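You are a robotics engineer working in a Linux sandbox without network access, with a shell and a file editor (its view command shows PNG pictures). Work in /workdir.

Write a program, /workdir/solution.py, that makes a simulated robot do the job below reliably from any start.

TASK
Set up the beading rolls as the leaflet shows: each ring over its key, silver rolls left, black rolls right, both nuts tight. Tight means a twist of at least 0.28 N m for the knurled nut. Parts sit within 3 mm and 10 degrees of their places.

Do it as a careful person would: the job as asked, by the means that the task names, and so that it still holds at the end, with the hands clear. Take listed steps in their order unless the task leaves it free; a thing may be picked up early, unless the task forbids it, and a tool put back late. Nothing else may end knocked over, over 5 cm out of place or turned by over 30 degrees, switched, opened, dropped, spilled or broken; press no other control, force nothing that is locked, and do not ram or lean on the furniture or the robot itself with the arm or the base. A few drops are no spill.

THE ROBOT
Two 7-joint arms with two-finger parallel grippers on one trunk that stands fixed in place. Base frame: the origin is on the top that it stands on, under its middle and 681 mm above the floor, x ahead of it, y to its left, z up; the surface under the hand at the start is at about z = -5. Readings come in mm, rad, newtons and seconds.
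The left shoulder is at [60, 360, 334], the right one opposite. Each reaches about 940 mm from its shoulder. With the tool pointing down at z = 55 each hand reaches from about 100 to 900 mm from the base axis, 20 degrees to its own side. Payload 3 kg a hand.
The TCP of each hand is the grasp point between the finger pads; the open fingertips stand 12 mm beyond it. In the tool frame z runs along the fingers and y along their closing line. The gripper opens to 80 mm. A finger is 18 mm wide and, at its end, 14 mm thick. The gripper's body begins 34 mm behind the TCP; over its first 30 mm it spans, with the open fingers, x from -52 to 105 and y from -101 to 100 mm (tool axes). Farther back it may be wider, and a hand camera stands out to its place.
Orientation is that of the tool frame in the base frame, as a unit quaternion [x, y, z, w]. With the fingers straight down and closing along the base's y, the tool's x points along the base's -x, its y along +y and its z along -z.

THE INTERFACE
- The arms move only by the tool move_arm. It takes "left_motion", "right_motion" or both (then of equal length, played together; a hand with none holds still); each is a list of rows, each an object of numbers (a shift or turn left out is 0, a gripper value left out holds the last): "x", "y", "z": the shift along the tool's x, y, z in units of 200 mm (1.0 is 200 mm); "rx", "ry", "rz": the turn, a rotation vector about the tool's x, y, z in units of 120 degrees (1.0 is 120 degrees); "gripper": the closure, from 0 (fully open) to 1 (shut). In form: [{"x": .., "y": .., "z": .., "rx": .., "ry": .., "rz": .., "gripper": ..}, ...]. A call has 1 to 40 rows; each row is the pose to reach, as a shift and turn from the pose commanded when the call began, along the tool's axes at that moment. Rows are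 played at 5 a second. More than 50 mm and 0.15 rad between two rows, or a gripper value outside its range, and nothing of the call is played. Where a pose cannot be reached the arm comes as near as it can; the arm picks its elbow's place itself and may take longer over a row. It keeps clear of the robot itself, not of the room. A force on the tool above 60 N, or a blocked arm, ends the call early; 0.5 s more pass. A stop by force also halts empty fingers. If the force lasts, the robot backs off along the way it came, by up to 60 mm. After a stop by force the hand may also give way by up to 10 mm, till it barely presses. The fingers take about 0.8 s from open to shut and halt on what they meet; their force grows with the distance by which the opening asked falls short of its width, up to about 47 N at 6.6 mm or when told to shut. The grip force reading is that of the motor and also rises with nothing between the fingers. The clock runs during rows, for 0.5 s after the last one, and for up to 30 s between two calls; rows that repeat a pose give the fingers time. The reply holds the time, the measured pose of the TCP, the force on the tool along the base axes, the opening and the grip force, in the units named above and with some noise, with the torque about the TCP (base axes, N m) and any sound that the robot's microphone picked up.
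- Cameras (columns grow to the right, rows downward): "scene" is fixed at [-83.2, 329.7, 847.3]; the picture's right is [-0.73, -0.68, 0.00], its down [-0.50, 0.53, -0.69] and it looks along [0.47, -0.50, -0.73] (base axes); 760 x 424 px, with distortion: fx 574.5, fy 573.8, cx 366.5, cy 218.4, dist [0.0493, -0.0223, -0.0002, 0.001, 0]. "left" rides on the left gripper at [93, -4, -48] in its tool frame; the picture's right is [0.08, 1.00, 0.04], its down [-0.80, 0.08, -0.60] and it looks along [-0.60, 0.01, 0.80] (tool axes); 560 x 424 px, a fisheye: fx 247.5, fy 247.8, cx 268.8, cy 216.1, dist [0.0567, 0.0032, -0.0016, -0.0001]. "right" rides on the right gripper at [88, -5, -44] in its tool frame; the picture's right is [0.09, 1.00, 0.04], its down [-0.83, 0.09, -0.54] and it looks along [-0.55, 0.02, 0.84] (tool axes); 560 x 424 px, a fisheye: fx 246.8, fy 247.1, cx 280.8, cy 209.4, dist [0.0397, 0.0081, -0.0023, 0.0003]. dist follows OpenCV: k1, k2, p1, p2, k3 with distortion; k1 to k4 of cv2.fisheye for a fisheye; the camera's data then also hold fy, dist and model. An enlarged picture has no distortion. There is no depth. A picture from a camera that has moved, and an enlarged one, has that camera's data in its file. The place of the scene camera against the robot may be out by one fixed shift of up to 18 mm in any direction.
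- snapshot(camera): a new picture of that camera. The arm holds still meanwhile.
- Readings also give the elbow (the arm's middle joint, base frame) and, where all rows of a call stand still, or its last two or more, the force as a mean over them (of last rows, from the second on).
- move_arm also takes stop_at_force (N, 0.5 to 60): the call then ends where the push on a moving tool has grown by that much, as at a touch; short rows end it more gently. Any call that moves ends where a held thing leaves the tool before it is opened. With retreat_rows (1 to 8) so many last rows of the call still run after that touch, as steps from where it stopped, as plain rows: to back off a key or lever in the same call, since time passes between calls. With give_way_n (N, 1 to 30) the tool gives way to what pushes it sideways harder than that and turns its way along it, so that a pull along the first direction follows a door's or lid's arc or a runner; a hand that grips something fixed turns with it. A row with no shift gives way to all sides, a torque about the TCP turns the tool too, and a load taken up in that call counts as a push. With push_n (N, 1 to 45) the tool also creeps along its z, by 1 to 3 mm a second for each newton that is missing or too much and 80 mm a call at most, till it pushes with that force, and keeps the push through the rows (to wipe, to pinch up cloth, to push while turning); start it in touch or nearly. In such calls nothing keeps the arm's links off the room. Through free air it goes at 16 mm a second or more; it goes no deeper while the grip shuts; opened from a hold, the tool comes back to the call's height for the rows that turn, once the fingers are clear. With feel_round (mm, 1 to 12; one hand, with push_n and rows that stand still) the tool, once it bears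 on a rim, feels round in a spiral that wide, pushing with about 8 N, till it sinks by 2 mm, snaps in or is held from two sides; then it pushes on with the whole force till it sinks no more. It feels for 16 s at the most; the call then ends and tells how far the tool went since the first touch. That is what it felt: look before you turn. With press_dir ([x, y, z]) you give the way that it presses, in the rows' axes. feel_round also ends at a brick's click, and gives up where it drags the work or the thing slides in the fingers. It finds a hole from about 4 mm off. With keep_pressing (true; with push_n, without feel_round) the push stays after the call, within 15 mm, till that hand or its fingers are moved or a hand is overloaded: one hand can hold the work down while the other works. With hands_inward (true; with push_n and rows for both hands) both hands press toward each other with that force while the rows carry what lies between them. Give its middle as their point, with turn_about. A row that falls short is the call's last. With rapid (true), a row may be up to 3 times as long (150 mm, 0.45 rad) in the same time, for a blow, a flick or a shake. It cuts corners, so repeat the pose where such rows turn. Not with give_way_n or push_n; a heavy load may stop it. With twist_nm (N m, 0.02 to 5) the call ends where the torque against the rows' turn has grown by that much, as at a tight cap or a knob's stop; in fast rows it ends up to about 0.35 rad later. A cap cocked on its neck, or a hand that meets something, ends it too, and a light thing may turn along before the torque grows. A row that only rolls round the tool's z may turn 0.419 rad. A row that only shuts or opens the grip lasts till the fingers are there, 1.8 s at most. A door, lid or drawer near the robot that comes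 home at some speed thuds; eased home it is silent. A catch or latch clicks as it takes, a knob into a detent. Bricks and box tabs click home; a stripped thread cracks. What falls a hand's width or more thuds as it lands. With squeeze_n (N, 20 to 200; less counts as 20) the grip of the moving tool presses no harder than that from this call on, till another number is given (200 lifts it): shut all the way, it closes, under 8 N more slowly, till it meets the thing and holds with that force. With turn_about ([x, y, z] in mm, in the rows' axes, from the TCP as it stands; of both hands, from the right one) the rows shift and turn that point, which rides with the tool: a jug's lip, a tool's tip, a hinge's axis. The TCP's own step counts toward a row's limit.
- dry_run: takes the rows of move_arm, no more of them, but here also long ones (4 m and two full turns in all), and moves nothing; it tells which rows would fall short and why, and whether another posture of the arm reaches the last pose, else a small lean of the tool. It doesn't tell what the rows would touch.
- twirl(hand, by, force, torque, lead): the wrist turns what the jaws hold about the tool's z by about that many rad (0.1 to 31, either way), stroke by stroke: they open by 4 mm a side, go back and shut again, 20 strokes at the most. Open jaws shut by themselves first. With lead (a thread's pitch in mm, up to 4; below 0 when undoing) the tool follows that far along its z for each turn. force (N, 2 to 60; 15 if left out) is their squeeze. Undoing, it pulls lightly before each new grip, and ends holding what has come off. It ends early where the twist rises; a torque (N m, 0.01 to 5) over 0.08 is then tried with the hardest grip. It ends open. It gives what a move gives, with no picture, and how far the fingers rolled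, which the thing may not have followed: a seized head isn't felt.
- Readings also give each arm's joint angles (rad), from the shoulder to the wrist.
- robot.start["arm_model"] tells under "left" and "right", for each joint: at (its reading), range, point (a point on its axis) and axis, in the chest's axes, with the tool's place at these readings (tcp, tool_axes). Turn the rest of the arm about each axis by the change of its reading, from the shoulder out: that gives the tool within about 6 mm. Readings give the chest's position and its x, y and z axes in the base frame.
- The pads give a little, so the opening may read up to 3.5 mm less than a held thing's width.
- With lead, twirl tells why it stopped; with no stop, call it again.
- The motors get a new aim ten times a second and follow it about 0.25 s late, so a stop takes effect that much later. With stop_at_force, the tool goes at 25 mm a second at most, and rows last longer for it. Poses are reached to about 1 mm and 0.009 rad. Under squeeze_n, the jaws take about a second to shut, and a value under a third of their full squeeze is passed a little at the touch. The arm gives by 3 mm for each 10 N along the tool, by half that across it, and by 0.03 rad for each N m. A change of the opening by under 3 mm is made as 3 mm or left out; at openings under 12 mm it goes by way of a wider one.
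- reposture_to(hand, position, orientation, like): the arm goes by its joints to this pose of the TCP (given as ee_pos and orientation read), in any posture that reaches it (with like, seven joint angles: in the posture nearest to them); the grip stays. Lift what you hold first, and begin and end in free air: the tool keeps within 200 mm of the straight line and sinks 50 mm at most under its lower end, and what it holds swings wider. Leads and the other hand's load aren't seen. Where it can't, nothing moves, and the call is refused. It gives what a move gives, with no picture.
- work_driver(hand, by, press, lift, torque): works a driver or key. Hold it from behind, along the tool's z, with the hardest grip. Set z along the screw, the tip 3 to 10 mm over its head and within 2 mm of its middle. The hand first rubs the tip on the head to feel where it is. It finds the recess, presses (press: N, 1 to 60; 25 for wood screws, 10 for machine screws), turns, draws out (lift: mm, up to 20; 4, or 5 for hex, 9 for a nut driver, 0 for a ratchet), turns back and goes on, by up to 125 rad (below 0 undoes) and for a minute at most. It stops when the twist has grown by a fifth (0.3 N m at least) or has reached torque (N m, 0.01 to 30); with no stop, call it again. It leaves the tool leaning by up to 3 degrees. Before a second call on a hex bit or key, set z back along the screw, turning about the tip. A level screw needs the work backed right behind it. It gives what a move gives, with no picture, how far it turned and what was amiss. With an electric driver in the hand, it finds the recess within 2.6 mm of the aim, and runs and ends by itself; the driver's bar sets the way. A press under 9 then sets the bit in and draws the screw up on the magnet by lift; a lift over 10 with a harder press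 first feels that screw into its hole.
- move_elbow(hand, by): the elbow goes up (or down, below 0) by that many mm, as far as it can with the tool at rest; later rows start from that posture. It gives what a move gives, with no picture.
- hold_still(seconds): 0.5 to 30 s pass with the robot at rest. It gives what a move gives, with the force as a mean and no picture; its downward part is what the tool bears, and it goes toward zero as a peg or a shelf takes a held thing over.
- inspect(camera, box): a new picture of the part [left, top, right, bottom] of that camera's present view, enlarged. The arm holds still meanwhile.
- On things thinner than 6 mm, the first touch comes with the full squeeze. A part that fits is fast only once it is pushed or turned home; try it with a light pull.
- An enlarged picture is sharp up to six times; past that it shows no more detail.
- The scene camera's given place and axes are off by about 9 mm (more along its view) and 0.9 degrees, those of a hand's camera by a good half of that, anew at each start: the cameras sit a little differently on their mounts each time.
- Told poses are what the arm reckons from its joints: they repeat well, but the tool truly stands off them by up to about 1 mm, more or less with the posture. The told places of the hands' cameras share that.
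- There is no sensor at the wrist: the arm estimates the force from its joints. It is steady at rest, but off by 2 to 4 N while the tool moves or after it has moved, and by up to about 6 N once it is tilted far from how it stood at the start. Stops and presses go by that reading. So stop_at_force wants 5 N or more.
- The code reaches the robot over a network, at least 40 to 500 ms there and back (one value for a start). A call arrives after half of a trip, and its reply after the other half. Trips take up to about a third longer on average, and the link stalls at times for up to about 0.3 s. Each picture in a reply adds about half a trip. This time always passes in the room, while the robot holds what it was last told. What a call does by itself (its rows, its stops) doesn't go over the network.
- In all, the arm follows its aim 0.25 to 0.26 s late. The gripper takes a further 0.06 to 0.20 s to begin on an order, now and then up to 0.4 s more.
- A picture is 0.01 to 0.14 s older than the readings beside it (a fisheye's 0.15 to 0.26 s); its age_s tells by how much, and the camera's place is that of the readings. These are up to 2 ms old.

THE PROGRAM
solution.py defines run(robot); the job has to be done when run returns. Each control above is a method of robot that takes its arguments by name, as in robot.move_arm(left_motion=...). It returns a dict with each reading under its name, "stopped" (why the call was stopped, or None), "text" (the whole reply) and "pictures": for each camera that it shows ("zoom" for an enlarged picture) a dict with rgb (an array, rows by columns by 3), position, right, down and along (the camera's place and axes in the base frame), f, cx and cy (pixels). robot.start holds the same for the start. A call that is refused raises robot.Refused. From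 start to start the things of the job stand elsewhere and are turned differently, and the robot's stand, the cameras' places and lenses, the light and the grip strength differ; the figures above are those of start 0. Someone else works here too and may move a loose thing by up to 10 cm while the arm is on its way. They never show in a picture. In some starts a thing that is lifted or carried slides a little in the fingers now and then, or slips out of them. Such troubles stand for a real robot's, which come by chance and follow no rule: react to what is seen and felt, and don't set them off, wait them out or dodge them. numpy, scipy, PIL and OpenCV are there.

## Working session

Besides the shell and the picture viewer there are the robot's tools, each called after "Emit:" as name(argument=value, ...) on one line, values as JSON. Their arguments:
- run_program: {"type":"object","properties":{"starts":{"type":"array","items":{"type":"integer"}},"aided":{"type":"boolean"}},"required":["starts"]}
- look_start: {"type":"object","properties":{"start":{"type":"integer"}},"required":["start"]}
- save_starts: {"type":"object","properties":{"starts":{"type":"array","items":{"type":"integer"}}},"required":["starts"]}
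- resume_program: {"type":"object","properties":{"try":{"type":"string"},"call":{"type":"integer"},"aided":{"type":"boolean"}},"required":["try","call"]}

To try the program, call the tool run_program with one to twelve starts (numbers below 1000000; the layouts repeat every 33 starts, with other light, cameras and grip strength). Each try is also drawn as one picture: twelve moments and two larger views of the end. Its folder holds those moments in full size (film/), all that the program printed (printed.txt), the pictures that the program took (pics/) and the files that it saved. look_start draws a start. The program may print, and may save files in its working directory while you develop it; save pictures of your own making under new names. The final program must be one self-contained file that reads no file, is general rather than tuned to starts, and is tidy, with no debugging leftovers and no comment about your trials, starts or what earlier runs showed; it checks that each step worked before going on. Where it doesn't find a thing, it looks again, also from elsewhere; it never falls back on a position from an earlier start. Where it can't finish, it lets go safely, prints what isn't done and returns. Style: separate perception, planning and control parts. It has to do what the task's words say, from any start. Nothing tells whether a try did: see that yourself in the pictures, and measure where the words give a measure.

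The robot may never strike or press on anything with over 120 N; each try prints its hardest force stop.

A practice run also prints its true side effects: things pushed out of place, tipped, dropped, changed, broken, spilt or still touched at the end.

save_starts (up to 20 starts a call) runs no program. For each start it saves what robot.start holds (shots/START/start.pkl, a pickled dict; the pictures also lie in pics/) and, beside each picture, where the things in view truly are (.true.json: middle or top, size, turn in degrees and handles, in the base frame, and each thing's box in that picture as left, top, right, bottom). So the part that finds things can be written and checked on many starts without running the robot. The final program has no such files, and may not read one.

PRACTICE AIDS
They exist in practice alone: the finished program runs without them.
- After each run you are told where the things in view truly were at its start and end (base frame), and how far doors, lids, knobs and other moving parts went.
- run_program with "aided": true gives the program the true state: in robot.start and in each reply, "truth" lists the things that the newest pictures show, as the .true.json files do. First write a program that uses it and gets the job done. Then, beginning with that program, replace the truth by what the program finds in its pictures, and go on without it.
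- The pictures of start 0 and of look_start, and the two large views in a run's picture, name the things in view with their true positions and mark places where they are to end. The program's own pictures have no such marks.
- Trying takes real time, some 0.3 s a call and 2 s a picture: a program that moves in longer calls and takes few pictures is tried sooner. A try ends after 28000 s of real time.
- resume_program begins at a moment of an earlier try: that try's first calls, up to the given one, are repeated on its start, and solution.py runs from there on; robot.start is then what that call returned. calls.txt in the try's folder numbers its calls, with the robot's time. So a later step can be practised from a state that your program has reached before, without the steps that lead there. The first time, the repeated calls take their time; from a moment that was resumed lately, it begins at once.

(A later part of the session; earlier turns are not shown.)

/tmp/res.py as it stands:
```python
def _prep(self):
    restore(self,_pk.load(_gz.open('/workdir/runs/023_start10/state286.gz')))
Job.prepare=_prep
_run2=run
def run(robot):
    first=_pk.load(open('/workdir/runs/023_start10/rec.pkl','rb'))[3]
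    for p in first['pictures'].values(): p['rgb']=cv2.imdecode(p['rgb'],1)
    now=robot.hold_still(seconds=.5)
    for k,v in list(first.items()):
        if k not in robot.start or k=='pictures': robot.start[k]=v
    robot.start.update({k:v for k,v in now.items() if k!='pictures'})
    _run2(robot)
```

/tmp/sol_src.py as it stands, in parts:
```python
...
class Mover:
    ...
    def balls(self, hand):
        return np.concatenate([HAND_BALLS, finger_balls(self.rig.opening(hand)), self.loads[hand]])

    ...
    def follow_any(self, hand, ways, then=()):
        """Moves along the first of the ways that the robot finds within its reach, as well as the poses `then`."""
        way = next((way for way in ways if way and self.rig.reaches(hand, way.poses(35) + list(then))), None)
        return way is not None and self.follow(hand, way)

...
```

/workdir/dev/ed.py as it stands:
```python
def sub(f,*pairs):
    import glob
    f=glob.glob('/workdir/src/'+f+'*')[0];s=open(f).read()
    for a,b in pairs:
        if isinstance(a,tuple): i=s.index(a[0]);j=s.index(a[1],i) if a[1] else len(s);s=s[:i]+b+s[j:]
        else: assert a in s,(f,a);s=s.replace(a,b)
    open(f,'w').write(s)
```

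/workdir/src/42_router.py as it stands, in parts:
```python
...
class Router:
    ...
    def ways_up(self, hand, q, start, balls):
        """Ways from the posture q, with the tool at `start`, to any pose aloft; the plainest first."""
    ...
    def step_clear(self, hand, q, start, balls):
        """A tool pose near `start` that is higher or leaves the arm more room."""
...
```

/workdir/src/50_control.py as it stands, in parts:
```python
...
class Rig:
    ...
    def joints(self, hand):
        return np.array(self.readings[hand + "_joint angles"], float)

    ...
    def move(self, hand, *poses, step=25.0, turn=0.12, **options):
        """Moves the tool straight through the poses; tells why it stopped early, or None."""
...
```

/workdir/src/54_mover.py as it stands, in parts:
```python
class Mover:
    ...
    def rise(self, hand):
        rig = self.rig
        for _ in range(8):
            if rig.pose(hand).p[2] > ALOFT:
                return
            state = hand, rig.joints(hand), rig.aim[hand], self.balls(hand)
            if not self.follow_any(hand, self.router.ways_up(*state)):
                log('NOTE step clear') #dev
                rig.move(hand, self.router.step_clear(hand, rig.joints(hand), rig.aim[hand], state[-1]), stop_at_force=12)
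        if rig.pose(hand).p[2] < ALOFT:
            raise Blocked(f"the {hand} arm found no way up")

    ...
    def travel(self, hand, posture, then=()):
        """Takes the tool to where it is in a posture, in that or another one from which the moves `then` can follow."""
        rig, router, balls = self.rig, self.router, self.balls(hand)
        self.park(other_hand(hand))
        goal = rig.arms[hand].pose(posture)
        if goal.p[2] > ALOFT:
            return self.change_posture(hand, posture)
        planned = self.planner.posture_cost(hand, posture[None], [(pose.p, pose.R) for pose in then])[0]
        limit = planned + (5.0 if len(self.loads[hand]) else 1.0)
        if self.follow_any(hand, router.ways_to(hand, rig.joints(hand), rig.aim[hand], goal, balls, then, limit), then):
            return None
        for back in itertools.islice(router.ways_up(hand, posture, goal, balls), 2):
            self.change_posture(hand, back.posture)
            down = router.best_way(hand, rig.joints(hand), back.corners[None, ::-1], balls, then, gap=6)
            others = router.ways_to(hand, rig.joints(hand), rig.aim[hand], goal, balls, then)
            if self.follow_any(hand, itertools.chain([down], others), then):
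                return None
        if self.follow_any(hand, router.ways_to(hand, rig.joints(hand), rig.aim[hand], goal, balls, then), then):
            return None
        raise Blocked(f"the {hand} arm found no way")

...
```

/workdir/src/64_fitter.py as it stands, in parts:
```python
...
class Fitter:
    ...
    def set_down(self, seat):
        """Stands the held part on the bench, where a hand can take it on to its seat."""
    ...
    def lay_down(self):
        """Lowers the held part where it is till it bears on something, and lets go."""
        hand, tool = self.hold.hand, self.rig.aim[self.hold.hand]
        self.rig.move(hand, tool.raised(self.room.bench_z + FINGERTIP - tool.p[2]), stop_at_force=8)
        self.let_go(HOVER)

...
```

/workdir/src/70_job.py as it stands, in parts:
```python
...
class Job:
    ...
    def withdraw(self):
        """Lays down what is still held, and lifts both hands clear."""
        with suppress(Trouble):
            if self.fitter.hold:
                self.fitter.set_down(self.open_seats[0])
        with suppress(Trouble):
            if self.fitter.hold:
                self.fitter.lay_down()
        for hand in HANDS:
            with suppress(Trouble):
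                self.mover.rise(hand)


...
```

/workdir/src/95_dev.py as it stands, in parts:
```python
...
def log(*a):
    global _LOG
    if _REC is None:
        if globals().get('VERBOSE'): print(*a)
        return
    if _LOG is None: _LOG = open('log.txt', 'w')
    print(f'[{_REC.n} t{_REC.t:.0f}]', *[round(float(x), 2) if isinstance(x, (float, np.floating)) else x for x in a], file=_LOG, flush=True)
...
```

```bash
cd /workdir && cat src/44_grips.py; cat dev/ed.py dev/build.py dev/res.sh
```

```text
# ======================================================================================
# Planning: seats, grips and places to set a part down
# ======================================================================================

LEAFLET_RINGS = [(LONG_SPACER, LONG_SPACER), (TRIPLE_RIDGED, TRIPLE_GROOVED), (SHORT_SPACER, SHORT_SPACER),
                 (TWIN_RIDGED, TWIN_GROOVED), (BUSH, BUSH)]

FINGERTIP = 12.0
PALM_DEPTH = 30.0  # how far past the TCP a shaft may reach toward the palm
HOVER = 70.0
EASY = 4.5  # a way to do a step that costs less than this needs no search for a better one
GUIDE_PITCH = 52 * DEG
GRIP_YAWS = 36


@dataclass
class Seat:
    """Where a part's top face is to end, and the height of the tips that its bores go over on the way."""
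    kind: Kind
    pose: Pose
    tip_z: float
    side: int = 0

    @property
    def name(self):
        return {LEFT: "left ", RIGHT: "right ", 0: ""}[self.side] + self.kind.name

    @property
    def hover(self):
        """Where the part waits over its seat; the rim guide, held by one end, needs room to sag."""
        return self.above_tips(60 if self.kind.name == GUIDE.name else 30)

    def above_tips(self, gap):
        return self.pose.raised(self.tip_z + gap + self.kind.height - self.pose.p[2])

    def release(self, grip):
        """The lowest pose to which a hand with this grip can lead the part."""
        if self.kind.is_bar:
            return self.pose
        return self.pose.raised(max(self.tip_z - PALM_DEPTH - grip.p[2] - self.pose.p[2], 0))


def leaflet_seats(fixture):
    """The seats of all parts, in the order of the leaflet's steps."""
    def seat(kind, x, side, foot, turn, tip):
        pose = Pose(fixture.point(x, side * fixture.HALF_SPAN, foot + kind.height), fixture.pose.R @ rot_z(turn))
        return Seat(kind.sized(fixture), pose, fixture.point(0, 0, tip)[2], side)

    seats, level = [], 0.0
    for layer in LEAFLET_RINGS + [(BRIDGE,), (NUT, NUT)]:
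        for kind, side in zip(layer, (LEFT, RIGHT) if len(layer) == 2 else (0,)):
            seats.append(seat(kind, fixture.SHAFT_X, side, level, np.pi if side else np.pi / 2, fixture.SHAFT_TOP))
        level += layer[0].height
    return seats + [seat(GUIDE, fixture.PIN_X, 0, 0.0, np.pi / 2, fixture.PIN_TOP)]


def least_height(axes, opening):
    """How high the TCP has to be for a hand that is turned like this to stay off the bench."""
    corners = [(x, side * (opening / 2 + 14), FINGERTIP, 0) for x in (-9, 9) for side in (-1, 1)]
    balls = np.concatenate([HAND_BALLS + [0, 0, 0, 1.5], corners])
    return 2.5 - (balls[:, :3] @ axes[2] - balls[:, 3]).min()


def plain_grips(kind, pitches, roll=0.0, yaws=None):
    """Tool poses, in the part's frame, that take it across its middle; a roll lowers one finger."""
    grips, yaws = [], full_turn(2 if kind.is_bar else GRIP_YAWS) if yaws is None else yaws
    for pitch in pitches:
        axes = from_rotvec([roll, 0, 0]) @ tool_axes(0.0, pitch)
        z = max(least_height(axes, approach_opening(kind)) - kind.height, -3.0)
        grips += [Pose(R=rot_z(yaw)) @ Pose((0, -0.5 * (FINGERTIP + z) * np.tan(roll), z), axes) for yaw in yaws]
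    return grips


def fitting_grips(kind, leaning):
    """The grips with which a part can be put in its seat: from straight above, or else with the hand leaning.

    The rim guide goes in below the stacks, so it is always held by one end with the hand leaning away from them.
    """
    if kind.name == GUIDE.name:
        by_end = Pose((kind.half_length - 4.5, 0, 22 - kind.height), tool_axes(0.0, GUIDE_PITCH))
        return [by_end, Pose(R=rot_z(np.pi)) @ by_end]
    return plain_grips(kind, np.array([14, 28, 40] if leaning else [0]) * DEG)


def fetching_grips(kind):
    """Sets of grips with which a part can be moved on the bench, for ever more cramped places."""
    def shifted(grips, shifts):
        return [grip.shifted(shift * (np.eye(3)[0] if kind.is_bar else unit(grip.R[:, 0] * [1, 1, 0])))
                for shift in shifts for grip in grips]

    yield plain_grips(kind, np.array([0, 12, -12, 24, -22]) * DEG)
    shifts = about(0.7, 0.35) * kind.half_length if kind.is_bar else about(3.5, 3.5)
    yield shifted(plain_grips(kind, np.array([0, 7, -7, 14, -14, 21, -21, 28, -27, 36, 44, 50]) * DEG), shifts)
    pitches = np.array([-27, -18, -9, 0, 12, 24, 36, 44, 50]) * DEG
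    roll = min(np.arcsin((kind.height - 6) / (2 * kind.radius + 20)), 16 * DEG)
    grips = plain_grips(kind, pitches, roll) + plain_grips(kind, pitches, -roll)
    if kind.is_bar:
        grips += plain_grips(kind, pitches, yaws=(np.array([-40, -30, -18, 18, 30, 40]) + [[0], [180]]).ravel() * DEG)
    yield shifted(grips, shifts)


def skew(kind, grip):
    """How far a bar has to turn to lie square between the fingers."""
    return wrap(np.arctan2(-grip.R[0, 1], grip.R[1, 1]), np.pi) if kind.is_bar else 0.0


def approach_opening(kind, askew=False):
    return 80.0 if askew else min(2 * kind.radius + 11, 80.0)


def release_opening(kind):
    return 2 * kind.radius + (3 if kind.name == GUIDE.name else 7)


def lean_cost(kind, tool):
    """Parts are best fitted from straight above, a nut most of all."""
    lean = np.pi - tool.tilt
    return 0.0 if kind.name == GUIDE.name or lean < 0.1 else 2 * lean + (6.0 if kind.name == NUT.name else 0.7)


def part_balls(kind, pose):
    """Balls that hold a part, in the frame in which its pose is given."""
    along = np.linspace(-1, 1, 5 if kind.is_bar else 1) * max(kind.half_length - 0.6 * kind.radius, 0)
    middles = pose.apply([(x, 0, -kind.height / 2) for x in along])
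    return np.c_[middles, np.full(len(along), np.hypot(kind.radius, kind.height / 2))]


def stacked(poses):
    return np.array([pose.p for pose in poses]), np.array([pose.R for pose in poses])


@dataclass
class Approach:
    """A posture from which a hand goes straight down to a tool pose."""
    hand: str
    posture: np.ndarray
    tool: Pose
    cost: float
    opening: float


class GripPlanner:
    """Chooses the hand and the grip for a part, and where to set it down when no grip serves all the way."""

    def __init__(self, planner):
        self.planner = planner
        self.room = planner.room

    def descents(self, hand, tools, rise, opening, ignore=(), least=(1.0, 4.0), caution=3.0):
        """An approach to each tool pose from `rise` above it, with the `least` room round the fingers and the hand."""
        p, R = stacked(tools)
        cost, postures = np.zeros(len(p)), np.zeros((len(p), 7))
        levels = p + np.linspace(0, rise, 4)[:, None, None] * UP
        for balls, needed, wanted in zip((finger_balls(opening), HAND_BALLS), least, (4.0, 15.0)):
            gap = self.planner.tool_gap(hand, levels, R, balls, (BENCH, *ignore)).min(0)
            cost += np.where(gap > needed, caution * np.exp(-np.maximum(gap, 0) / wanted), np.inf)
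        roomy = np.isfinite(cost)
        if roomy.any():
            p, R = p[roomy], R[roomy]
            postures[roomy], strain = self.planner.best_postures(hand, p + rise * UP, R, [(p + rise / 2 * UP, R), (p, R)])
            cost[roomy] += strain
        return [Approach(hand, *each, opening) for each in zip(postures, tools, cost)]

    def picks(self, hand, part, grips, least=(1.0, 4.0)):
        opening = approach_opening(part.kind, any(abs(skew(part.kind, grip)) > 0.1 for grip in grips))
        return self.descents(hand, [part.pose @ grip for grip in grips], HOVER, opening, (part,), least)

    def fittings(self, hand, seat, grips):
        """For each grip the best approach to a seat. A bar may go in either way round, a nut any way."""
        turns = [0.0] if seat.kind.keyway else full_turn(2 if seat.kind.is_bar else 24 if len(grips) == 1 else 4)
        rise = seat.hover.p[2] - seat.release(grips[0]).p[2]
        least = (-4.0, -4.0) if seat.kind.name == GUIDE.name else (0.0, 0.0)
        options = [self.descents(hand, [seat.release(grip) @ Pose(R=rot_z(turn)) @ grip for grip in grips], rise,
                                 release_opening(seat.kind), least=least, caution=0.0) for turn in turns]
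        return [min(each, key=lambda option: option.cost) for each in zip(*options)]

    def fitting_costs(self, seat):
        """The grips that serve a seat best, and for each hand what a fitting with each of them costs."""
        grips, costs = [], {hand: [] for hand in HANDS}
        for leaning in (False, True):
            more = fitting_grips(seat.kind, leaning)
            grips += more
            for hand in HANDS:
                costs[hand] += [f.cost + lean_cost(seat.kind, f.tool) for f in self.fittings(hand, seat, more)]
            if np.min(list(costs.values())) < EASY - 1:
                break
        return grips, costs

    def least_fitting_cost(self, seat):
        return np.min(list(self.fitting_costs(seat)[1].values()))

    def change_cost(self, approach):
        return 0.15 * np.abs(approach.posture - self.planner.joints_of(approach.hand)).max()

    def direct(self, part, seat):
        """The best picks after which the same hand can fit the part."""
        options = []
        for leaning in (False, True):
            grips = fitting_grips(part.kind, leaning)
            for hand in HANDS:
                for pick, fitting in zip(self.picks(hand, part, grips), self.fittings(hand, seat, grips)):
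                    extra = fitting.cost + self.change_cost(pick) + lean_cost(part.kind, pick.tool)
                    options.append(replace(pick, cost=pick.cost + extra))
            if min(option.cost for option in options) < EASY:
                break
        return shortlist(options)

    def fetch(self, part):
        """The best picks just to move the part."""
        options = []
        for enough, grips in zip((EASY - 1, EASY + 3, 0), fetching_grips(part.kind)):
            for hand, askew in itertools.product(HANDS, (False, True)):
                some = [grip for grip in grips if askew == (abs(skew(part.kind, grip)) > 0.1)]
                for pick, grip in zip(some and self.picks(hand, part, some, (1.0, 2.0)), some):
                    oddness = (np.pi - grip.tilt + np.hypot(*grip.p[:2]) / max(part.kind.half_length, 12)
                               + 3 * abs(grip.R[2, 1]) + 2 * abs(skew(part.kind, grip)))
                    options.append(replace(pick, cost=pick.cost + 2 * oddness))
            if min(option.cost for option in options) < enough:
                break
        return shortlist(options)

    def free_spots(self, kind, start, goal):
        """Places on the bench with room for a part and a hand, well apart from each other, the best first."""
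        grid = bench_grid((200, 620), (-760, 420), self.room.bench_z + 4, 20).reshape(-1, 3)
        room = self.room.distance(grid, (BENCH,))
        high = self.room.distance(grid + 110 * UP, (BENCH,))
        detour = np.linalg.norm(grid - start, axis=1) + np.linalg.norm(grid - goal, axis=1)
        merit = np.minimum(room - kind.half_length, 70) + 0.3 * np.minimum(high, 150) - 0.06 * detour
        for arm in self.planner.arms.values():
            merit -= 0.4 * np.maximum(340 - np.linalg.norm((grid - arm.shoulder)[:, :2], axis=1), 0)
        spots = []
        for i in np.argsort(-merit):
            if room[i] > max(kind.radius, kind.half_length) + 14 and all(np.linalg.norm(grid[i] - s) > 70 for s in spots):
                spots.append(grid[i])
        return [spot + (kind.height - 4) * UP for spot in spots]

    def staging(self, hand, kind, grip, seat):
        """The best approaches to set a held part down so that a hand can then take it to its seat."""
        grips, fit_costs = self.fitting_costs(seat)
        turns, options = full_turn(36 if kind.is_bar else 12), []
        start = self.planner.arms[hand].pose(self.planner.joints_of(hand)).p
        for count, spot in enumerate(self.free_spots(kind, start, seat.pose.p), 1):
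            part = Part(kind, Pose(spot))
            poses = [Pose(spot, rot_z(turn)) for turn in turns]
            onward = np.full(len(turns), np.inf)
            for h in HANDS:
                if kind.is_bar:
                    picks = self.descents(h, [pose @ g for pose in poses for g in grips], HOVER, approach_opening(kind))
                    costs = np.reshape([p.cost for p in picks], (len(turns), -1))
                else:
                    costs = np.reshape([p.cost for p in self.picks(h, part, grips)], (-1, GRIP_YAWS))
                    costs = np.array([np.roll(costs, -i * GRIP_YAWS // len(turns), 1).ravel() for i in range(len(turns))])
                onward = np.minimum(onward, (costs + fit_costs[h]).min(1))
            downs = self.descents(hand, [pose @ grip for pose in poses], HOVER, approach_opening(kind))
            options += [replace(down, cost=down.cost + cost) for down, cost in zip(downs, onward)]
            if min(option.cost for option in options) < np.min(list(fit_costs.values())) + 0.6 * count:
                break
        return shortlist(options)


def shortlist(approaches):
    """The few cheapest approaches that differ in hand or posture."""
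    chosen = []
    for approach in sorted((a for a in approaches if np.isfinite(a.cost)), key=lambda a: a.cost):
        if all(a.hand != approach.hand or np.abs(a.posture - approach.posture).max() > 0.5 for a in chosen):
            chosen.append(approach)
    return chosen[:4]
def sub(f,*pairs):
    import glob
    f=glob.glob('/workdir/src/'+f+'*')[0];s=open(f).read()
    for a,b in pairs:
        if isinstance(a,tuple): i=s.index(a[0]);j=s.index(a[1],i) if a[1] else len(s);s=s[:i]+b+s[j:]
        else: assert a in s,(f,a);s=s.replace(a,b)
    open(f,'w').write(s)
import glob,sys
def source(final=False,extra=None):
    out=''
    for f in sorted(glob.glob('/workdir/src/*.py')):
        if final and f.endswith('_dev.py'): continue
        for l in open(f):
            if final and l.rstrip().endswith('#dev'): continue
            out+=l
    if extra: out+='\n'+open(extra).read()
    return out.rstrip()+'\n'
if __name__=='__main__':
    a=sys.argv[1] if len(sys.argv)>1 else None
    s=source(a=='final',a if a and a!='final' else None);compile(s,'solution.py','exec')
    open('/workdir/solution.py','w').write(s);print('built',s.count('\n'),'lines')
#!/bin/bash
# res.sh RUN CALL [extra.py]: builds a solution.py that goes on from a checkpoint
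cat > /tmp/res.py <<X
def _prep(self):
    restore(self,_pk.load(_gz.open('/workdir/runs/$1/state$2.gz')))
Job.prepare=_prep
_run2=run
def run(robot):
    first=_pk.load(open('/workdir/runs/$1/rec.pkl','rb'))[3]
    for p in first['pictures'].values(): p['rgb']=cv2.imdecode(p['rgb'],1)
    now=robot.hold_still(seconds=.5)
    for k,v in list(first.items()):
        if k not in robot.start or k=='pictures': robot.start[k]=v
    robot.start.update({k:v for k,v in now.items() if k!='pictures'})
    _run2(robot)
X
[ -n "$3" ] && cat $3 >> /tmp/res.py
cd /workdir; python3 dev/build.py /tmp/res.py
```

```bash
cd /workdir && cat > /tmp/e.py <<'X'
exec(open('/workdir/dev/ed.py').read())
sub('54',('''            state = hand, rig.joints(hand), rig.aim[hand], self.balls(hand)
            if not self.follow_any(hand, self.router.ways_up(*state)):
                log('NOTE step clear') #dev
                rig.move(hand, self.router.step_clear(hand, rig.joints(hand), rig.aim[hand], state[-1]), stop_at_force=12)
''','''            if not self.follow_any(hand, router.ways_up(hand, rig.joints(hand), rig.aim[hand], balls)):
                log('NOTE step clear') #dev
                rig.move(hand, router.step_clear(hand, rig.joints(hand), rig.aim[hand], balls), stop_at_force=12)
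'''),('''        rig = self.rig
        for _ in range(8):''','''        rig, router, balls = self.rig, self.router, self.balls(hand)
        for _ in range(8):'''))
sub('70',('''        with suppress(Trouble):
            if self.fitter.hold:
                self.fitter.set_down(self.open_seats[0])
        with suppress(Trouble):
            if self.fitter.hold:
                self.fitter.lay_down()
''','''        with suppress(Trouble):
            if self.fitter and self.fitter.hold:
                self.fitter.set_down(self.open_seats[0])
        with suppress(Trouble):
            if self.fitter and self.fitter.hold:
                self.fitter.lay_down()
'''))
X
python3 /tmp/e.py && python3 dev/build.py && cat src/00_head.py src/95_dev.py
```

```text
built 2590 lines
"""Sets up the beading roll set: keyed rings, bridge, nuts and rim guide, in the leaflet's order.

The file has five parts: geometry, perception, planning, control and the job itself.
Lengths are in mm, angles in rad and places in the base frame unless a name says otherwise.
"""
import itertools
from contextlib import suppress
from dataclasses import dataclass, field, replace

import cv2
import numpy as np
from scipy import ndimage
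from scipy.optimize import least_squares
from scipy.spatial.transform import Rotation

HANDS = ("left", "right")
DEG = np.pi / 180
UP = np.array([0.0, 0.0, 1.0])


class Trouble(Exception):
    """A step did not work; the message says which and how."""


class Blocked(Trouble):
    """An arm cannot get where it is to go."""


class Lost(Trouble):
    """A part is not where it was thought to be."""


class Slipped(Lost):
    """A held part has left the fingers."""


class Hopeless(Exception):
    """The job cannot go on; the message says why."""


def other_hand(hand):
    return HANDS[hand == "left"]

import gzip as _gz, pickle as _pk, time as _time, traceback as _tb
np.set_printoptions(precision=2, suppress=True, linewidth=200)
_LOG = None
_REC = None
def log(*a):
    global _LOG
    if _REC is None:
        if globals().get('VERBOSE'): print(*a)
        return
    if _LOG is None: _LOG = open('log.txt', 'w')
    print(f'[{_REC.n} t{_REC.t:.0f}]', *[round(float(x), 2) if isinstance(x, (float, np.floating)) else x for x in a], file=_LOG, flush=True)
class Recorder:
    def __init__(s, robot):
        global _REC
        s._r = robot; s.start = robot.start; s.Refused = robot.Refused; s.n = 0; s.t = 0; s.truth = robot.start.get('truth')
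        s.f = open('rec.pkl', 'wb'); s.dump('start', {}, robot.start); _REC = s
    def dump(s, name, kw, r):
        r = dict(r); r['pictures'] = {c: {k: (v if k != 'rgb' else cv2.imencode('.png', v)[1]) for k, v in p.items()} for c, p in r.get('pictures', {}).items()}
        _pk.dump((s.n, name, kw, r), s.f); s.f.flush()
    def __getattr__(s, name):
        def f(**kw):
            s.n += 1
            try: r = getattr(s._r, name)(**kw)
            except s.Refused as e:
                log('REFUSED', name, e); s.dump(name, kw, {'refused': str(e)}); raise
            s.t = r.get('t', s.t); s.truth = r.get('truth', s.truth); s.dump(name, kw, r)
            extra = {k: v for k, v in r.items() if not k.startswith(('left_', 'right_', 'chest', 'head', 'left joints', 'right joints')) and k not in ('t', 'text', 'pictures', 'truth', 'stops so far') and not k.startswith(('stopped ', 'hardest press')) and v}
            if extra.get('stopped'): extra['stopped'] = extra['stopped'].split('; the commanded')[0]
            if extra and name != 'inspect': log('   ', name, extra)
            return r
        return f
def after_survey(job, views):
    F = job.scout.fixture; log('survey done', len(views), F.pose.p, F.scale, F.stretch, 'cpu', _time.process_time())
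    _pk.dump((F.pose.p, F.pose.R, F.scale, F.stretch, {h: (c.correction.p, c.correction.R) for h, c in job.rig.cameras.items()}), open('cal.pkl', 'wb'))
def checkpoint(job):
    log('=== SEAT', job.open_seats[0].name, 'cpu', _time.process_time())
    if _REC is None: return
    F = job.scout.fixture; r = job.room; P = lambda L: [(p.kind.name, p.pose.p, p.pose.R, p.measured) for p in L]
    _pk.dump(dict(F=(F.pose.p, F.pose.R, F.scale, F.stretch), cams={h: (c.correction.p, c.correction.R, c.told_mount.p, c.told_mount.R, vars(c.lens)) for h, c in job.rig.cameras.items()}, arms={h: vars(a) for h, a in job.rig.arms.items()},
        pal=vars(job.scout.palette), unseen=np.packbits(r.unseen), sights={k: ((a * 250).astype(np.uint8), b) for k, (a, b) in r.sights.items()}, exc=r.excused_below, walls=r.walls, loose=P(r.loose), mounted=P(r.mounted), left=len(job.open_seats)), _gz.open(f'state{_REC.n}.gz', 'wb', 4))
def restore(job, S):
    F = job.scout.fixture = Fixture(Pose(*S['F'][:2]), *S['F'][2:]); r = job.room; K = {k.name: k.sized(F) for k in KINDS}; P = lambda L: [Part(K[n], Pose(p, R), 1, m) for n, p, R, m in L]
    for h, c in job.rig.cameras.items(): c.correction = Pose(*S['cams'][h][:2]); c.told_mount = Pose(*S['cams'][h][2:4]); c.doubt = 1.5
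    job.scout.palette = Palette.__new__(Palette); vars(job.scout.palette).update(S['pal']); r.add_fixture(F)
    r.unseen = np.unpackbits(S['unseen'])[:r.unseen.size].reshape(r.unseen.shape) > 0; r.sights = {k: (a.astype(np.float32) / 250, b) for k, (a, b) in S['sights'].items()}; r.excused_below = S['exc']; r.walls = S['walls']; r.loose = P(S['loose']); r.mounted = P(S['mounted']); r.update()
    for h in HANDS: job.mover.planner.resting[h] = job.mover.planner.body_balls(h, PARKED)
    job.fitter = Fitter(job.mover, job.grips, F); job.open_seats = leaflet_seats(F)[-S['left']:]
if 'run' in globals():
    _run = run
    def run(robot):
        t = _time.time(); _run(Recorder(robot)); log('real', _time.time() - t, 'cpu', _time.process_time())
```

Emit:
run_program(starts=[14,15,16,17,18,19,20,24])

```text
start 14: the program ran to its end; ended at 1123 s after 447 calls; force stops 0; side effects: none; picture: runs/025_start14/film.png
truly, at the start (base frame, mm): long spacer middle [351.0, -227.0, 11.0], turned -155.0 degrees; triple ridged roll middle [212.0, -244.0, 11.0], turned 66.0 degrees; short spacer middle [450.0, 293.0, 5.0], turned -94.0 degrees; twin ridged roll middle [225.0, 82.0, 13.0], turned 113.0 degrees; brass bush middle [125.0, 60.0, 5.0], turned 91.0 degrees; long spacer middle [434.0, 74.0, 11.0], turned -9.0 degrees; triple grooved roll middle [481.0, -69.0, 11.0], turned 144.0 degrees; short spacer middle [469.0, -339.0, 5.0], turned 70.0 degrees; twin grooved roll middle [102.0, -101.0, 13.0], turned 135.0 degrees; brass bush middle [430.0, -186.0, 5.0], turned 176.0 degrees; steady bridge middle [549.0, -455.0, 5.0], turned 111.0 degrees; rim guide middle [157.0, 189.0, 13.0], turned -98.0 degrees; knurled nut middle [319.0, 267.0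, 6.0], turned -157.0 degrees; knurled nut middle [456.0, 190.0, 6.0], turned 114.0 degrees; leaflet middle [667.0, -77.0, 135.0], turned -86.0 degrees; plastic cup middle [258.0, 386.0, 49.0], turned -40.0 degrees
truly, at the end (base frame, mm): long spacer middle [350.0, -80.0, 35.0], turned -85.0 degrees; triple ridged roll middle [344.0, -2.0, 64.0], turned -85.0 degrees; short spacer middle [350.0, -80.0, 88.0], turned -86.0 degrees; twin ridged roll middle [344.0, -2.0, 113.0], turned -87.0 degrees; brass bush middle [350.0, -80.0, 139.0], turned -85.0 degrees; long spacer middle [344.0, -2.0, 35.0], turned -85.0 degrees; triple grooved roll middle [350.0, -80.0, 64.0], turned -84.0 degrees; short spacer middle [344.0, -2.0, 88.0], turned -86.0 degrees; twin grooved roll middle [350.0, -80.0, 113.0], turned -86.0 degrees; brass bush middle [344.0, -2.0, 139.0], turned -86.0 degrees; steady bridge middle [348.0, -40.0, 156.0], turned -86.0 degrees; rim guide middle [287.0, -46.0, 38.0], turned -86.0 degrees; knurled nut middle [350.0, -80.0, 175.0], turned 109.0 degrees; knurled nut middle [344.0, -2.0, 175.0], turned 5.0 degrees
The roll set is assembled.

start 15: the program ran to its end; ended at 1195 s after 449 calls; force stops 0; side effects: none; picture: runs/025_start15/film.png
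truly, at the start (base frame, mm): long spacer middle [134.0, -58.0, 13.0], turned 59.0 degrees; triple ridged roll middle [363.0, -472.0, 13.0], turned -81.0 degrees; short spacer middle [298.0, -400.0, 8.0], turned 171.0 degrees; twin ridged roll middle [188.0, -261.0, 15.0], turned 144.0 degrees; brass bush middle [470.0, -183.0, 8.0], turned 53.0 degrees; long spacer middle [418.0, -447.0, 13.0], turned -77.0 degrees; triple grooved roll middle [456.0, -57.0, 13.0], turned 153.0 degrees; short spacer middle [98.0, 199.0, 8.0], turned 58.0 degrees; twin grooved roll middle [418.0, 138.0, 15.0], turned -112.0 degrees; brass bush middle [351.0, 238.0, 8.0], turned -16.0 degrees; steady bridge middle [478.0, -520.0, 8.0], turned -120.0 degrees; rim guide middle [230.0, 159.0, 15.0], turned -136.0 degrees; knurled nut middle [351.0, 82.0, 9.0], turned 142.0 degrees; knurled nut middle [284.0, -20.0, 9.0], turned -116.0 degrees; leaflet middle [609.0, -112.0, 140.0], turned -85.0 degrees; plastic cup middle [429.0, -307.0, 53.0], turned 144.0 degrees
truly, at the end (base frame, mm): triple ridged roll middle [323.0, -102.0, 61.0], turned -85.0 degrees; twin ridged roll middle [323.0, -102.0, 105.0], turned -85.0 degrees; brass bush middle [330.0, -174.0, 128.0], turned -84.0 degrees; triple grooved roll middle [329.0, -174.0, 61.0], turned -86.0 degrees; twin grooved roll middle [329.0, -173.0, 105.0], turned -85.0 degrees; brass bush middle [324.0, -102.0, 128.0], turned -85.0 degrees; steady bridge middle [327.0, -137.0, 144.0], turned -85.0 degrees; rim guide middle [271.0, -143.0, 37.0], turned -85.0 degrees; knurled nut middle [323.0, -102.0, 161.0], turned -106.0 degrees; knurled nut middle [330.0, -174.0, 161.0], turned -125.0 degrees; plastic cup middle [429.0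, -307.0, 53.0], turned 144.0 degrees; leaflet middle [609.0, -112.0, 140.0], turned -85.0 degrees
The roll set is assembled.

start 16: the program ran to its end; ended at 841 s after 408 calls; force stops 0; side effects: none; picture: runs/025_start16/film.png
truly, at the start (base frame, mm): long spacer middle [191.0, 216.0, 10.0], turned -172.0 degrees; triple ridged roll middle [299.0, 200.0, 10.0], turned 26.0 degrees; short spacer middle [327.0, -401.0, 5.0], turned 9.0 degrees; twin ridged roll middle [314.0, -98.0, 12.0], turned 167.0 degrees; brass bush middle [361.0, -296.0, 5.0], turned -101.0 degrees; long spacer middle [185.0, -108.0, 10.0], turned -16.0 degrees; triple grooved roll middle [463.0, -273.0, 10.0], turned -151.0 degrees; short spacer middle [396.0, 420.0, 5.0], turned 165.0 degrees; twin grooved roll middle [403.0, 121.0, 12.0], turned -53.0 degrees; brass bush middle [111.0, 5.0, 5.0], turned 69.0 degrees; steady bridge middle [282.0, -235.0, 5.0], turned -86.0 degrees; rim guide middle [388.0, 251.0, 12.0], turned 69.0 degrees; knurled nut middle [395.0, 36.0, 6.0], turned -26.0 degrees; knurled nut middle [90.0, -132.0, 6.0], turned 57.0 degrees; leaflet middle [554.0, 37.0, 117.0], turned -89.0 degrees
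truly, at the end (base frame, mm): long spacer middle [289.0, 68.0, 33.0], turned -90.0 degrees; triple ridged roll middle [289.0, 68.0, 59.0], turned -89.0 degrees; twin ridged roll middle [289.0, 68.0, 103.0], turned -89.0 degrees; brass bush middle [289.0, 68.0, 126.0], turned -88.0 degrees; long spacer middle [291.0, -5.0, 33.0], turned -89.0 degrees; triple grooved roll middle [290.0, -5.0, 59.0], turned -90.0 degrees; short spacer middle [290.0, -5.0, 80.0], turned -89.0 degrees; twin grooved roll middle [291.0, -5.0, 103.0], turned -89.0 degrees; brass bush middle [291.0, -5.0, 126.0], turned -89.0 degrees; steady bridge middle [291.0, 31.0, 142.0], turned -89.0 degrees; rim guide middle [388.0, 251.0, 12.0], turned 69.0 degrees; knurled nut middle [395.0, 36.0, 6.0], turned -26.0 degrees; knurled nut middle [289.0, 68.0, 159.0], turned 103.0 degrees; leaflet middle [554.0, 37.0, 117.0], turned -89.0 degrees
Not done: right knurled nut, rim guide - no hand can take it

start 17: the program ran to its end; ended at 1451 s after 640 calls; force stops 0; side effects: none; picture: runs/025_start17/film.png
truly, at the start (base frame, mm): long spacer middle [291.0, -170.0, 5.0], turned 125.0 degrees; triple ridged roll middle [393.0, -12.0, 5.0], turned 67.0 degrees; short spacer middle [202.0, -85.0, 0.0], turned -135.0 degrees; twin ridged roll middle [413.0, 357.0, 7.0], turned -165.0 degrees; brass bush middle [341.0, 233.0, 0.0], turned 95.0 degrees; long spacer middle [376.0, -131.0, 5.0], turned 96.0 degrees; triple grooved roll middle [227.0, 300.0, 5.0], turned -51.0 degrees; short spacer middle [212.0, 63.0, 0.0], turned -114.0 degrees; brass bush middle [184.0, -241.0, 0.0], turned 110.0 degrees; steady bridge middle [482.0, -371.0, 0.0], turned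 -151.0 degrees; rim guide middle [515.0, 314.0, 7.0], turned -63.0 degrees; knurled nut middle [308.0, 182.0, 1.0], turned -129.0 degrees; knurled nut middle [207.0, 133.0, 1.0], turned 139.0 degrees; leaflet middle [588.0, -42.0, 124.0], turned -93.0 degrees; cup lid middle [502.0, 499.0, 5.0], turned 96.0 degrees; cup lid middle [356.0, 515.0, 5.0], turned 131.0 degrees
truly, at the end (base frame, mm): long spacer middle [303.0, -17.0, 26.0], turned -93.0 degrees; triple ridged roll middle [308.0, 56.0, 51.0], turned -94.0 degrees; short spacer middle [308.0, 56.0, 71.0], turned -94.0 degrees; twin ridged roll middle [308.0, 56.0, 92.0], turned -94.0 degrees; brass bush middle [309.0, 56.0, 114.0], turned -94.0 degrees; long spacer middle [308.0, 56.0, 26.0], turned -92.0 degrees; triple grooved roll middle [303.0, -17.0, 51.0], turned -96.0 degrees; short spacer middle [303.0, -17.0, 71.0], turned -93.0 degrees; twin grooved roll middle [303.0, -17.0, 92.0], turned -94.0 degrees; brass bush middle [303.0, -17.0, 114.0], turned -94.0 degrees; steady bridge middle [306.0, 19.0, 130.0], turned -95.0 degrees; rim guide middle [515.0, 314.0, 7.0], turned -63.0 degrees; knurled nut middle [298.0, 831.0, 10.0], turned 7.0 degrees; knurled nut middle [309.0, 56.0, 146.0], turned -51.0 degrees
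Not done: right knurled nut, rim guide - it is not to be seen on the bench

start 18: the program ran to its end; ended at 607 s after 293 calls; force stops 0; side effects: none; picture: runs/025_start18/film.png
truly, at the start (base frame, mm): long spacer middle [148.0, -29.0, 13.0], turned -103.0 degrees; triple ridged roll middle [225.0, -160.0, 13.0], turned 1.0 degrees; short spacer middle [524.0, 122.0, 8.0], turned -178.0 degrees; twin ridged roll middle [181.0, 32.0, 15.0], turned -136.0 degrees; brass bush middle [407.0, 192.0, 8.0], turned -66.0 degrees; long spacer middle [433.0, -21.0, 13.0], turned 177.0 degrees; triple grooved roll middle [325.0, -218.0, 13.0], turned -2.0 degrees; short spacer middle [452.0, -234.0, 8.0], turned -53.0 degrees; twin grooved roll middle [187.0, -353.0, 15.0], turned -159.0 degrees; brass bush middle [442.0, 87.0, 8.0], turned 141.0 degrees; steady bridge middle [570.0, -373.0, 8.0], turned 137.0 degrees; rim guide middle [417.0, 312.0, 15.0], turned 37.0 degrees; knurled nut middle [306.0, -328.0, 9.0], turned -131.0 degrees; knurled nut middle [565.0, 230.0, 9.0], turned -98.0 degrees; leaflet middle [650.0, -52.0, 136.0], turned -94.0 degrees; spray bottle middle [661.0, -601.0, 144.0], turned -87.0 degrees
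truly, at the end (base frame, mm): long spacer middle [349.0, -23.0, 35.0], turned -95.0 degrees; triple ridged roll middle [349.0, -23.0, 61.0], turned -97.0 degrees; short spacer middle [344.0, -103.0, 83.0], turned -94.0 degrees; twin ridged roll middle [349.0, -23.0, 106.0], turned -94.0 degrees; brass bush middle [407.0, 192.0, 8.0], turned -66.0 degrees; long spacer middle [344.0, -103.0, 35.0], turned -97.0 degrees; triple grooved roll middle [343.0, -103.0, 61.0], turned -94.0 degrees; short spacer middle [350.0, -23.0, 83.0], turned -94.0 degrees; twin grooved roll middle [372.0, -284.0, 15.0], turned 151.0 degrees; brass bush middle [442.0, 87.0, 8.0], turned 141.0 degrees; steady bridge middle [570.0, -373.0, 8.0], turned 137.0 degrees; rim guide middle [417.0, 312.0, 15.0], turned 37.0 degrees; knurled nut middle [306.0, -328.0, 9.0], turned -131.0 degrees; knurled nut middle [565.0, 230.0, 9.0], turned -98.0 degrees
Not done: right twin grooved roll, left brass bush, right brass bush, steady bridge, left knurled nut, right knurled nut, rim guide - no arm gets there

start 19: the program ran to its end; ended at 1370 s after 493 calls; force stops 0; side effects: none; picture: runs/025_start19/film.png
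truly, at the start (base frame, mm): long spacer middle [310.0, 153.0, 9.0], turned 93.0 degrees; triple ridged roll middle [449.0, -163.0, 9.0], turned 10.0 degrees; short spacer middle [307.0, 212.0, 4.0], turned -106.0 degrees; twin ridged roll middle [423.0, 144.0, 11.0], turned -95.0 degrees; brass bush middle [457.0, 26.0, 4.0], turned 9.0 degrees; long spacer middle [116.0, 86.0, 9.0], turned 105.0 degrees; triple grooved roll middle [454.0, -75.0, 9.0], turned -158.0 degrees; short spacer middle [96.0, -187.0, 4.0], turned -37.0 degrees; twin grooved roll middle [514.0, -229.0, 11.0], turned -46.0 degrees; brass bush middle [80.0, 219.0, 4.0], turned 15.0 degrees; steady bridge middle [351.0, -234.0, 4.0], turned -113.0 degrees; rim guide middle [384.0, 264.0, 11.0], turned 38.0 degrees; knurled nut middle [211.0, 269.0, 5.0], turned -134.0 degrees; knurled nut middle [168.0, -79.0, 5.0], turned -142.0 degrees; spray bottle middle [569.0, 452.0, 126.0], turned -141.0 degrees; cup lid middle [444.0, 575.0, 9.0], turned 88.0 degrees
truly, at the end (base frame, mm): long spacer middle [322.0, -2.0, 31.0], turned -87.0 degrees; triple ridged roll middle [316.0, 66.0, 58.0], turned -85.0 degrees; short spacer middle [316.0, 66.0, 80.0], turned -85.0 degrees; twin ridged roll middle [315.0, 66.0, 103.0], turned -85.0 degrees; brass bush middle [316.0, 66.0, 127.0], turned -86.0 degrees; long spacer middle [316.0, 66.0, 31.0], turned -85.0 degrees; triple grooved roll middle [321.0, -2.0, 58.0], turned -87.0 degrees; twin grooved roll middle [321.0, -2.0, 103.0], turned -85.0 degrees; brass bush middle [321.0, -2.0, 127.0], turned -85.0 degrees; steady bridge middle [318.0, 33.0, 143.0], turned -86.0 degrees; rim guide middle [266.0, 28.0, 34.0], turned 95.0 degrees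; knurled nut middle [321.0, -2.0, 161.0], turned 14.0 degrees; knurled nut middle [316.0, 66.0, 161.0], turned -153.0 degrees
The roll set is assembled.

start 20: the program ran to its end; ended at 1104 s after 449 calls; force stops 0; side effects: none; picture: runs/025_start20/film.png
truly, at the start (base frame, mm): long spacer middle [399.0, 384.0, 8.0], turned 160.0 degrees; triple ridged roll middle [151.0, 252.0, 8.0], turned -101.0 degrees; short spacer middle [345.0, 237.0, 4.0], turned 42.0 degrees; twin ridged roll middle [181.0, 115.0, 10.0], turned 11.0 degrees; brass bush middle [348.0, -156.0, 4.0], turned 25.0 degrees; long spacer middle [486.0, 403.0, 8.0], turned 80.0 degrees; triple grooved roll middle [361.0, -241.0, 8.0], turned -144.0 degrees; short spacer middle [182.0, 37.0, 4.0], turned -10.0 degrees; twin grooved roll middle [220.0, -222.0, 10.0], turned -57.0 degrees; brass bush middle [160.0, -204.0, 4.0], turned -118.0 degrees; steady bridge middle [344.0, -352.0, 4.0], turned -94.0 degrees; rim guide middle [465.0, 246.0, 10.0], turned -99.0 degrees; knurled nut middle [414.0, 222.0, 5.0], turned 161.0 degrees; knurled nut middle [232.0, -142.0, 5.0], turned -83.0 degrees; leaflet middle [582.0, 33.0, 119.0], turned -94.0 degrees; spray bottle middle [263.0, 422.0, 124.0], turned 123.0 degrees
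truly, at the end (base frame, mm): long spacer middle [301.0, 12.0, 28.0], turned -96.0 degrees; triple ridged roll middle [305.0, 84.0, 51.0], turned -94.0 degrees; short spacer middle [305.0, 84.0, 69.0], turned -94.0 degrees; twin ridged roll middle [305.0, 84.0, 89.0], turned -94.0 degrees; brass bush middle [305.0, 84.0, 109.0], turned -95.0 degrees; long spacer middle [305.0, 84.0, 28.0], turned -93.0 degrees; triple grooved roll middle [301.0, 12.0, 51.0], turned -94.0 degrees; short spacer middle [301.0, 12.0, 69.0], turned -93.0 degrees; twin grooved roll middle [301.0, 12.0, 89.0], turned -93.0 degrees; brass bush middle [301.0, 12.0, 109.0], turned -94.0 degrees; steady bridge middle [304.0, 48.0, 123.0], turned -93.0 degrees; rim guide middle [248.0, 51.0, 30.0], turned 87.0 degrees; knurled nut middle [305.0, 84.0, 138.0], turned -1.0 degrees; knurled nut middle [301.0, 13.0, 138.0], turned -98.0 degrees; leaflet middle [582.0, 33.0, 119.0], turned -94.0 degrees
The roll set is assembled.

start 24: the program ran to its end; ended at 457 s after 284 calls; force stops 0; side effects: none; picture: runs/025_start24/film.png
truly, at the start (base frame, mm): long spacer middle [85.0, -151.0, 10.0], turned -25.0 degrees; triple ridged roll middle [358.0, -231.0, 10.0], turned 65.0 degrees; short spacer middle [231.0, -664.0, 5.0], turned 16.0 degrees; twin ridged roll middle [264.0, -271.0, 12.0], turned -119.0 degrees; brass bush middle [423.0, -335.0, 5.0], turned 1.0 degrees; long spacer middle [351.0, -418.0, 10.0], turned -125.0 degrees; triple grooved roll middle [208.0, -61.0, 10.0], turned -156.0 degrees; short spacer middle [239.0, -754.0, 5.0], turned -8.0 degrees; twin grooved roll middle [77.0, -557.0, 12.0], turned -120.0 degrees; brass bush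 middle [391.0, -687.0, 5.0], turned -85.0 degrees; steady bridge middle [322.0, -622.0, 5.0], turned -124.0 degrees; rim guide middle [258.0, -141.0, 12.0], turned 17.0 degrees; knurled nut middle [442.0, -127.0, 6.0], turned 87.0 degrees; knurled nut middle [116.0, -677.0, 6.0], turned -144.0 degrees; cup lid middle [436.0, 19.0, 9.0], turned 63.0 degrees; leaflet middle [547.0, -443.0, 132.0], turned -96.0 degrees
truly, at the end (base frame, mm): long spacer middle [273.0, -406.0, 33.0], turned -94.0 degrees; triple ridged roll middle [358.0, -231.0, 10.0], turned 65.0 degrees; short spacer middle [231.0, -664.0, 5.0], turned 16.0 degrees; twin ridged roll middle [264.0, -271.0, 12.0], turned -119.0 degrees; brass bush middle [423.0, -335.0, 5.0], turned 1.0 degrees; long spacer middle [392.0, -393.0, 15.0], turned 129.0 degrees; triple grooved roll middle [208.0, -61.0, 10.0], turned -156.0 degrees; short spacer middle [239.0, -754.0, 5.0], turned -8.0 degrees; twin grooved roll middle [77.0, -557.0, 12.0], turned -120.0 degrees; brass bush middle [391.0, -687.0, 5.0], turned -85.0 degrees; steady bridge middle [322.0, -622.0, 5.0], turned -124.0 degrees; rim guide middle [258.0, -141.0, 12.0], turned 17.0 degrees; knurled nut middle [442.0, -127.0, 6.0], turned 87.0 degrees; cup lid middle [436.0, 19.0, 9.0], turned 63.0 degrees; cup lid middle [350.0, 54.0, 9.0], turned 85.0 degrees
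Not done: right long spacer, left triple ridged roll, right triple grooved roll, left short spacer, right short spacer, left twin ridged roll, right twin grooved roll, left brass bush, right brass bush, steady bridge, left knurled nut, right knurled nut, rim guide - it is not where it was seen
```

```bash
cd /workdir && python3 dev/sum.py 025 2>&1 | cut -c1-400; cat dev/lg.sh
```

```text
025_start14 t1123 The roll set is assembled.
     |RigLonSpa: it is not where it was seen@121, it does not stand as it seem@133x2
025_start15 t1195 The roll set is assembled.
     |RigTriGroRol: NOTE take back@185 |LefShoSpa: it does not stand as it seem@195 |RigTwiGroRol: it does not stand as it seem@259 |LefBraBus: the part slipped out of the @289 |SteBri: STOP 'stopped in row 3 (right hand): it sank and bears again, or @373, NOTE felt [  0.47  -0.55 -25.83] [-1.2  @373
025_start16 t841 ND right knurled nut -no hand can take it
     |RigLonSpa: it is not where it was seen@111, it does not stand as it seem@126x2 |RigTriGroRol: it does not stand as it seem@185 |RigTwiGroRol: the part slipped out of the @299
025_start17 t1451 ND right knurled nut -it is not to be seen on the bench
     |LefLonSpa: STOP 'stopped in row 3 (right hand): it sank and bears again, or @109, NOTE felt [-1.03 -1.15 -4.24] [ 0.5 -0.1@109 |RigTwiGroRol: blk@243x4, no arm gets there@246 |SteBri: STOP 'stopped in row 3 (right hand): it sank and bears again, or @350, NOTE felt [ -0.17   0.12 -23.78] [-0.6  @350 |RigKnuNut: STOP 'the grip shut on nothing', 'heard': 'thud', 'fingers rolled@394, NOTE take b
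025_start18 t607 ND right twin grooved roll -no arm gets there
     |RigTriGroRol: STOP 'stopped in row 3 (left hand): it sank and bears again, or i@172, NOTE felt [-0.97  1.01 -5.22] [ 0.9  0.5@172 |RigTwiGroRol: something stands where it wa@261x4, blk@261x6, no arm gets there@261x8, REFUSED reposture_to it found no way the@273x2
025_start19 t1370 The roll set is assembled.
     |RigLonSpa: it does not stand as it seem@117x2 |RigTriGroRol: it does not stand as it seem@175
025_start20 t1104 The roll set is assembled.
     |LefTriRidRol: it does not stand as it seem@146 |RigTriGroRol: it does not stand as it seem@192 |RigBraBus: NOTE take back@342, it did not go home@346
025_start24 t457 ND right long spacer -it is not where it was seen
     |RigLonSpa: the part slipped out of the @133, it is not where it was seen@145x9, it does not stand as it seem@200x2
#!/bin/bash
# lg.sh 017s6 A B [grep -v pattern]
r=$(echo $1 | sed 's/s/_start/'); awk -v a=$2 -v b=$3 '{n=substr($1,2)+0} n>=a&&n<=b' /workdir/runs/$r/log.txt | grep -v -E "${4:-ZZZ}" | sed -E 's/ +/ /g; s/\[ /[/g; s/ t[0-9]+\]/]/' | cut -c1-${W:-170}
```

```bash
cd /workdir && W=230 dev/lg.sh 025s17 235 262 "way |hop " ; echo ...; W=260 dev/lg.sh 025s17 345 402 "way |hop "
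```

```text
[236] held [0.41 0.26 -0.24] [-0.29 0.17 -0.19] q 0.68
[238] slide [-0.41 0.76 0.45] [-0.4 0.6 -2.1]
[239] slide [-1.01 -0.24 0.36] [-2.9 -4.6 1.2]
[243] SEATED left twin ridged roll [-0.82 -0.74 0.54] q 0.59
[243] === SEAT right twin grooved roll cpu 31.48
[243] approach left [41.43 -133.31 17.99] cost 9.23 [-0.23 -1.13 1.84 2.18 1.07 1.18 -1.22]
[243] BLOCKED <run_path>.Blocked: the left arm found no way
[243] approach right [41.43 -133.31 17.99] cost 17.53 [-0.4 1.07 1.51 2.96 1.9 -0.39 -0.41]
[246] BLOCKED <run_path>.Blocked: the right arm found no way
[246] approach right [41.43 -133.31 17.99] cost 18.95 [0.58 0.12 0.52 2.9 -2.25 -0.24 -2.48]
[246] BLOCKED <run_path>.Blocked: the right arm found no way
[246] approach right [41.43 -133.31 17.99] cost 19.02 [0.39 -0.22 1.09 2.99 -2.14 -0.09 -0.46]
[246] BLOCKED <run_path>.Blocked: the right arm found no way
[246] TROUBLE Blocked('no arm gets there')
[246] approach left [41.43 -133.31 17.99] cost 5.45 [0.26 1.14 1.26 2.16 -0.88 1.09 1.47]
[254] measure twin grooved roll [-0.01 0.37 0.57] dz 0.57 dyaw 2.88 q 0.64
[256] grasp -0.48
[257] approach left [360. -200. 17.99] cost 0.84 [0.95 0.71 0.25 1.68 -0.63 1.07 -0.72]
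[261] held [0.47 0.62 0.45] [-0.12 0.03 -0.01] q 0.72
...
[347] held [-0.12 0.68 0.34] [-0.06 -0.07 0.14] q 0.76
[347] tip [-2.57 -2.15 0. ] 0.16
[349] move_arm {'stopped': 'stopped in row 3 (right hand): the force on the tool changed by as much as was asked'}
[349] slide [-0.07 -0.08 5.12] [1.2 -0.4 -3.9]
[350] move_arm {'stopped': 'stopped in row 3 (right hand): it sank and bears again, or is held from two sides', 'the right tool went since the first touch': [0.0, -0.2, -28.7]}
[350] NOTE felt [-0.17 0.12 -23.78] [-0.6 0.8 -3.4]
[351] slide [-0.17 0.22 0.02] [0. 0.8 -3.8]
[355] SEATED steady bridge [0.23 0.3 0.26] q 0.53
[355] === SEAT left knurled nut cpu 48.9
[355] approach right [207.36 134.6 6.65] cost 1.59 [0.78 0.43 0.46 2.32 -0.41 0.47 -1.57]
[360] measure knurled nut [0.08 -0.8 0.09] dz 0.09 dyaw 0.0 q 0.86
[362] grasp -1.14
[363] approach right [308.81 57. 151.82] cost 0.14 [0.81 0.03 0.23 2.43 -0.01 0.69 -0.2 ]
[367] held [-0.26 0.75 -0.34] [0.05 0.03 0. ] q 0.66
[367] tip [-0.83 0.13 0. ] 0.73
[369] move_arm {'stopped': 'stopped in row 9 (right hand): the force on the tool changed by as much as was asked'}
[369] nut on tip [-0.31 -0.17 10.52] [-0.3 -1.4 1.3] [0.7 0.1 0.32 2.45 -0.06 0.59 -0.16]
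[370] twirl {'fingers rolled': 17.628, 'strokes': 7}
[370] twirl [-0.81 -0.07 4.82] [0.8 -0.3 -1. ] [0.08 -0.1 0.09] 54.5
[371] twirl {'fingers rolled': 15.708, 'strokes': 6}
[371] twirl [-0.01 -0.47 0.22] [0.6 0.6 0.2] [-0.09 -0.1 0.02] 54.2
[372] twirl {'stopped': 'the twist at the wrist rose to the torque asked for', 'fingers rolled': 5.393, 'strokes': 6}
[372] twirl [-0.11 -0.27 -1.98] [-1. 0. -0.4] [-0.06 -0.29 0.02] 54.5
[376] SEATED left knurled nut [0.1 -0.78 0.15] q 0.66
[376] === SEAT right knurled nut cpu 50.95
[376] approach right [308.3 183.19 6.65] cost 2.63 [1.29 0.55 -0.15 2.03 0.14 0.57 0.35]
[384] measure knurled nut [-0.58 -0.12 0.76] dz 0.76 dyaw 0.0 q 0.74
[386] grasp -1.44
[387] approach right [303.97 -16.12 151.82] cost 0.24 [0.78 -0.15 0.17 2.64 0.04 0.65 0.29]
[391] held [-0.25 0.69 0.71] [-0.44 0.27 -0. ] q 0.65
[391] tip [-0.03 0.46 0. ] 0.66
[393] move_arm {'stopped': 'stopped in row 8 (right hand): the force on the tool changed by as much as was asked'}
[393] nut on tip [0.34 -0.33 13.27] [-0.8 0.3 0.4] [1.13 -0.07 -0.18 2.65 -0.04 0.56 0.35]
[394] twirl {'stopped': 'the grip shut on nothing', 'heard': 'thud', 'fingers rolled': 1.047, 'strokes': 1}
[394] twirl [0.74 -0.73 9.97] [-0.1 0. 1.3] [-0.04 -0.01 0.1 ] 11.5
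[396] NOTE take back
[399] grasp -25.14
[401] TROUBLE Lost('it fell from its seat')
```

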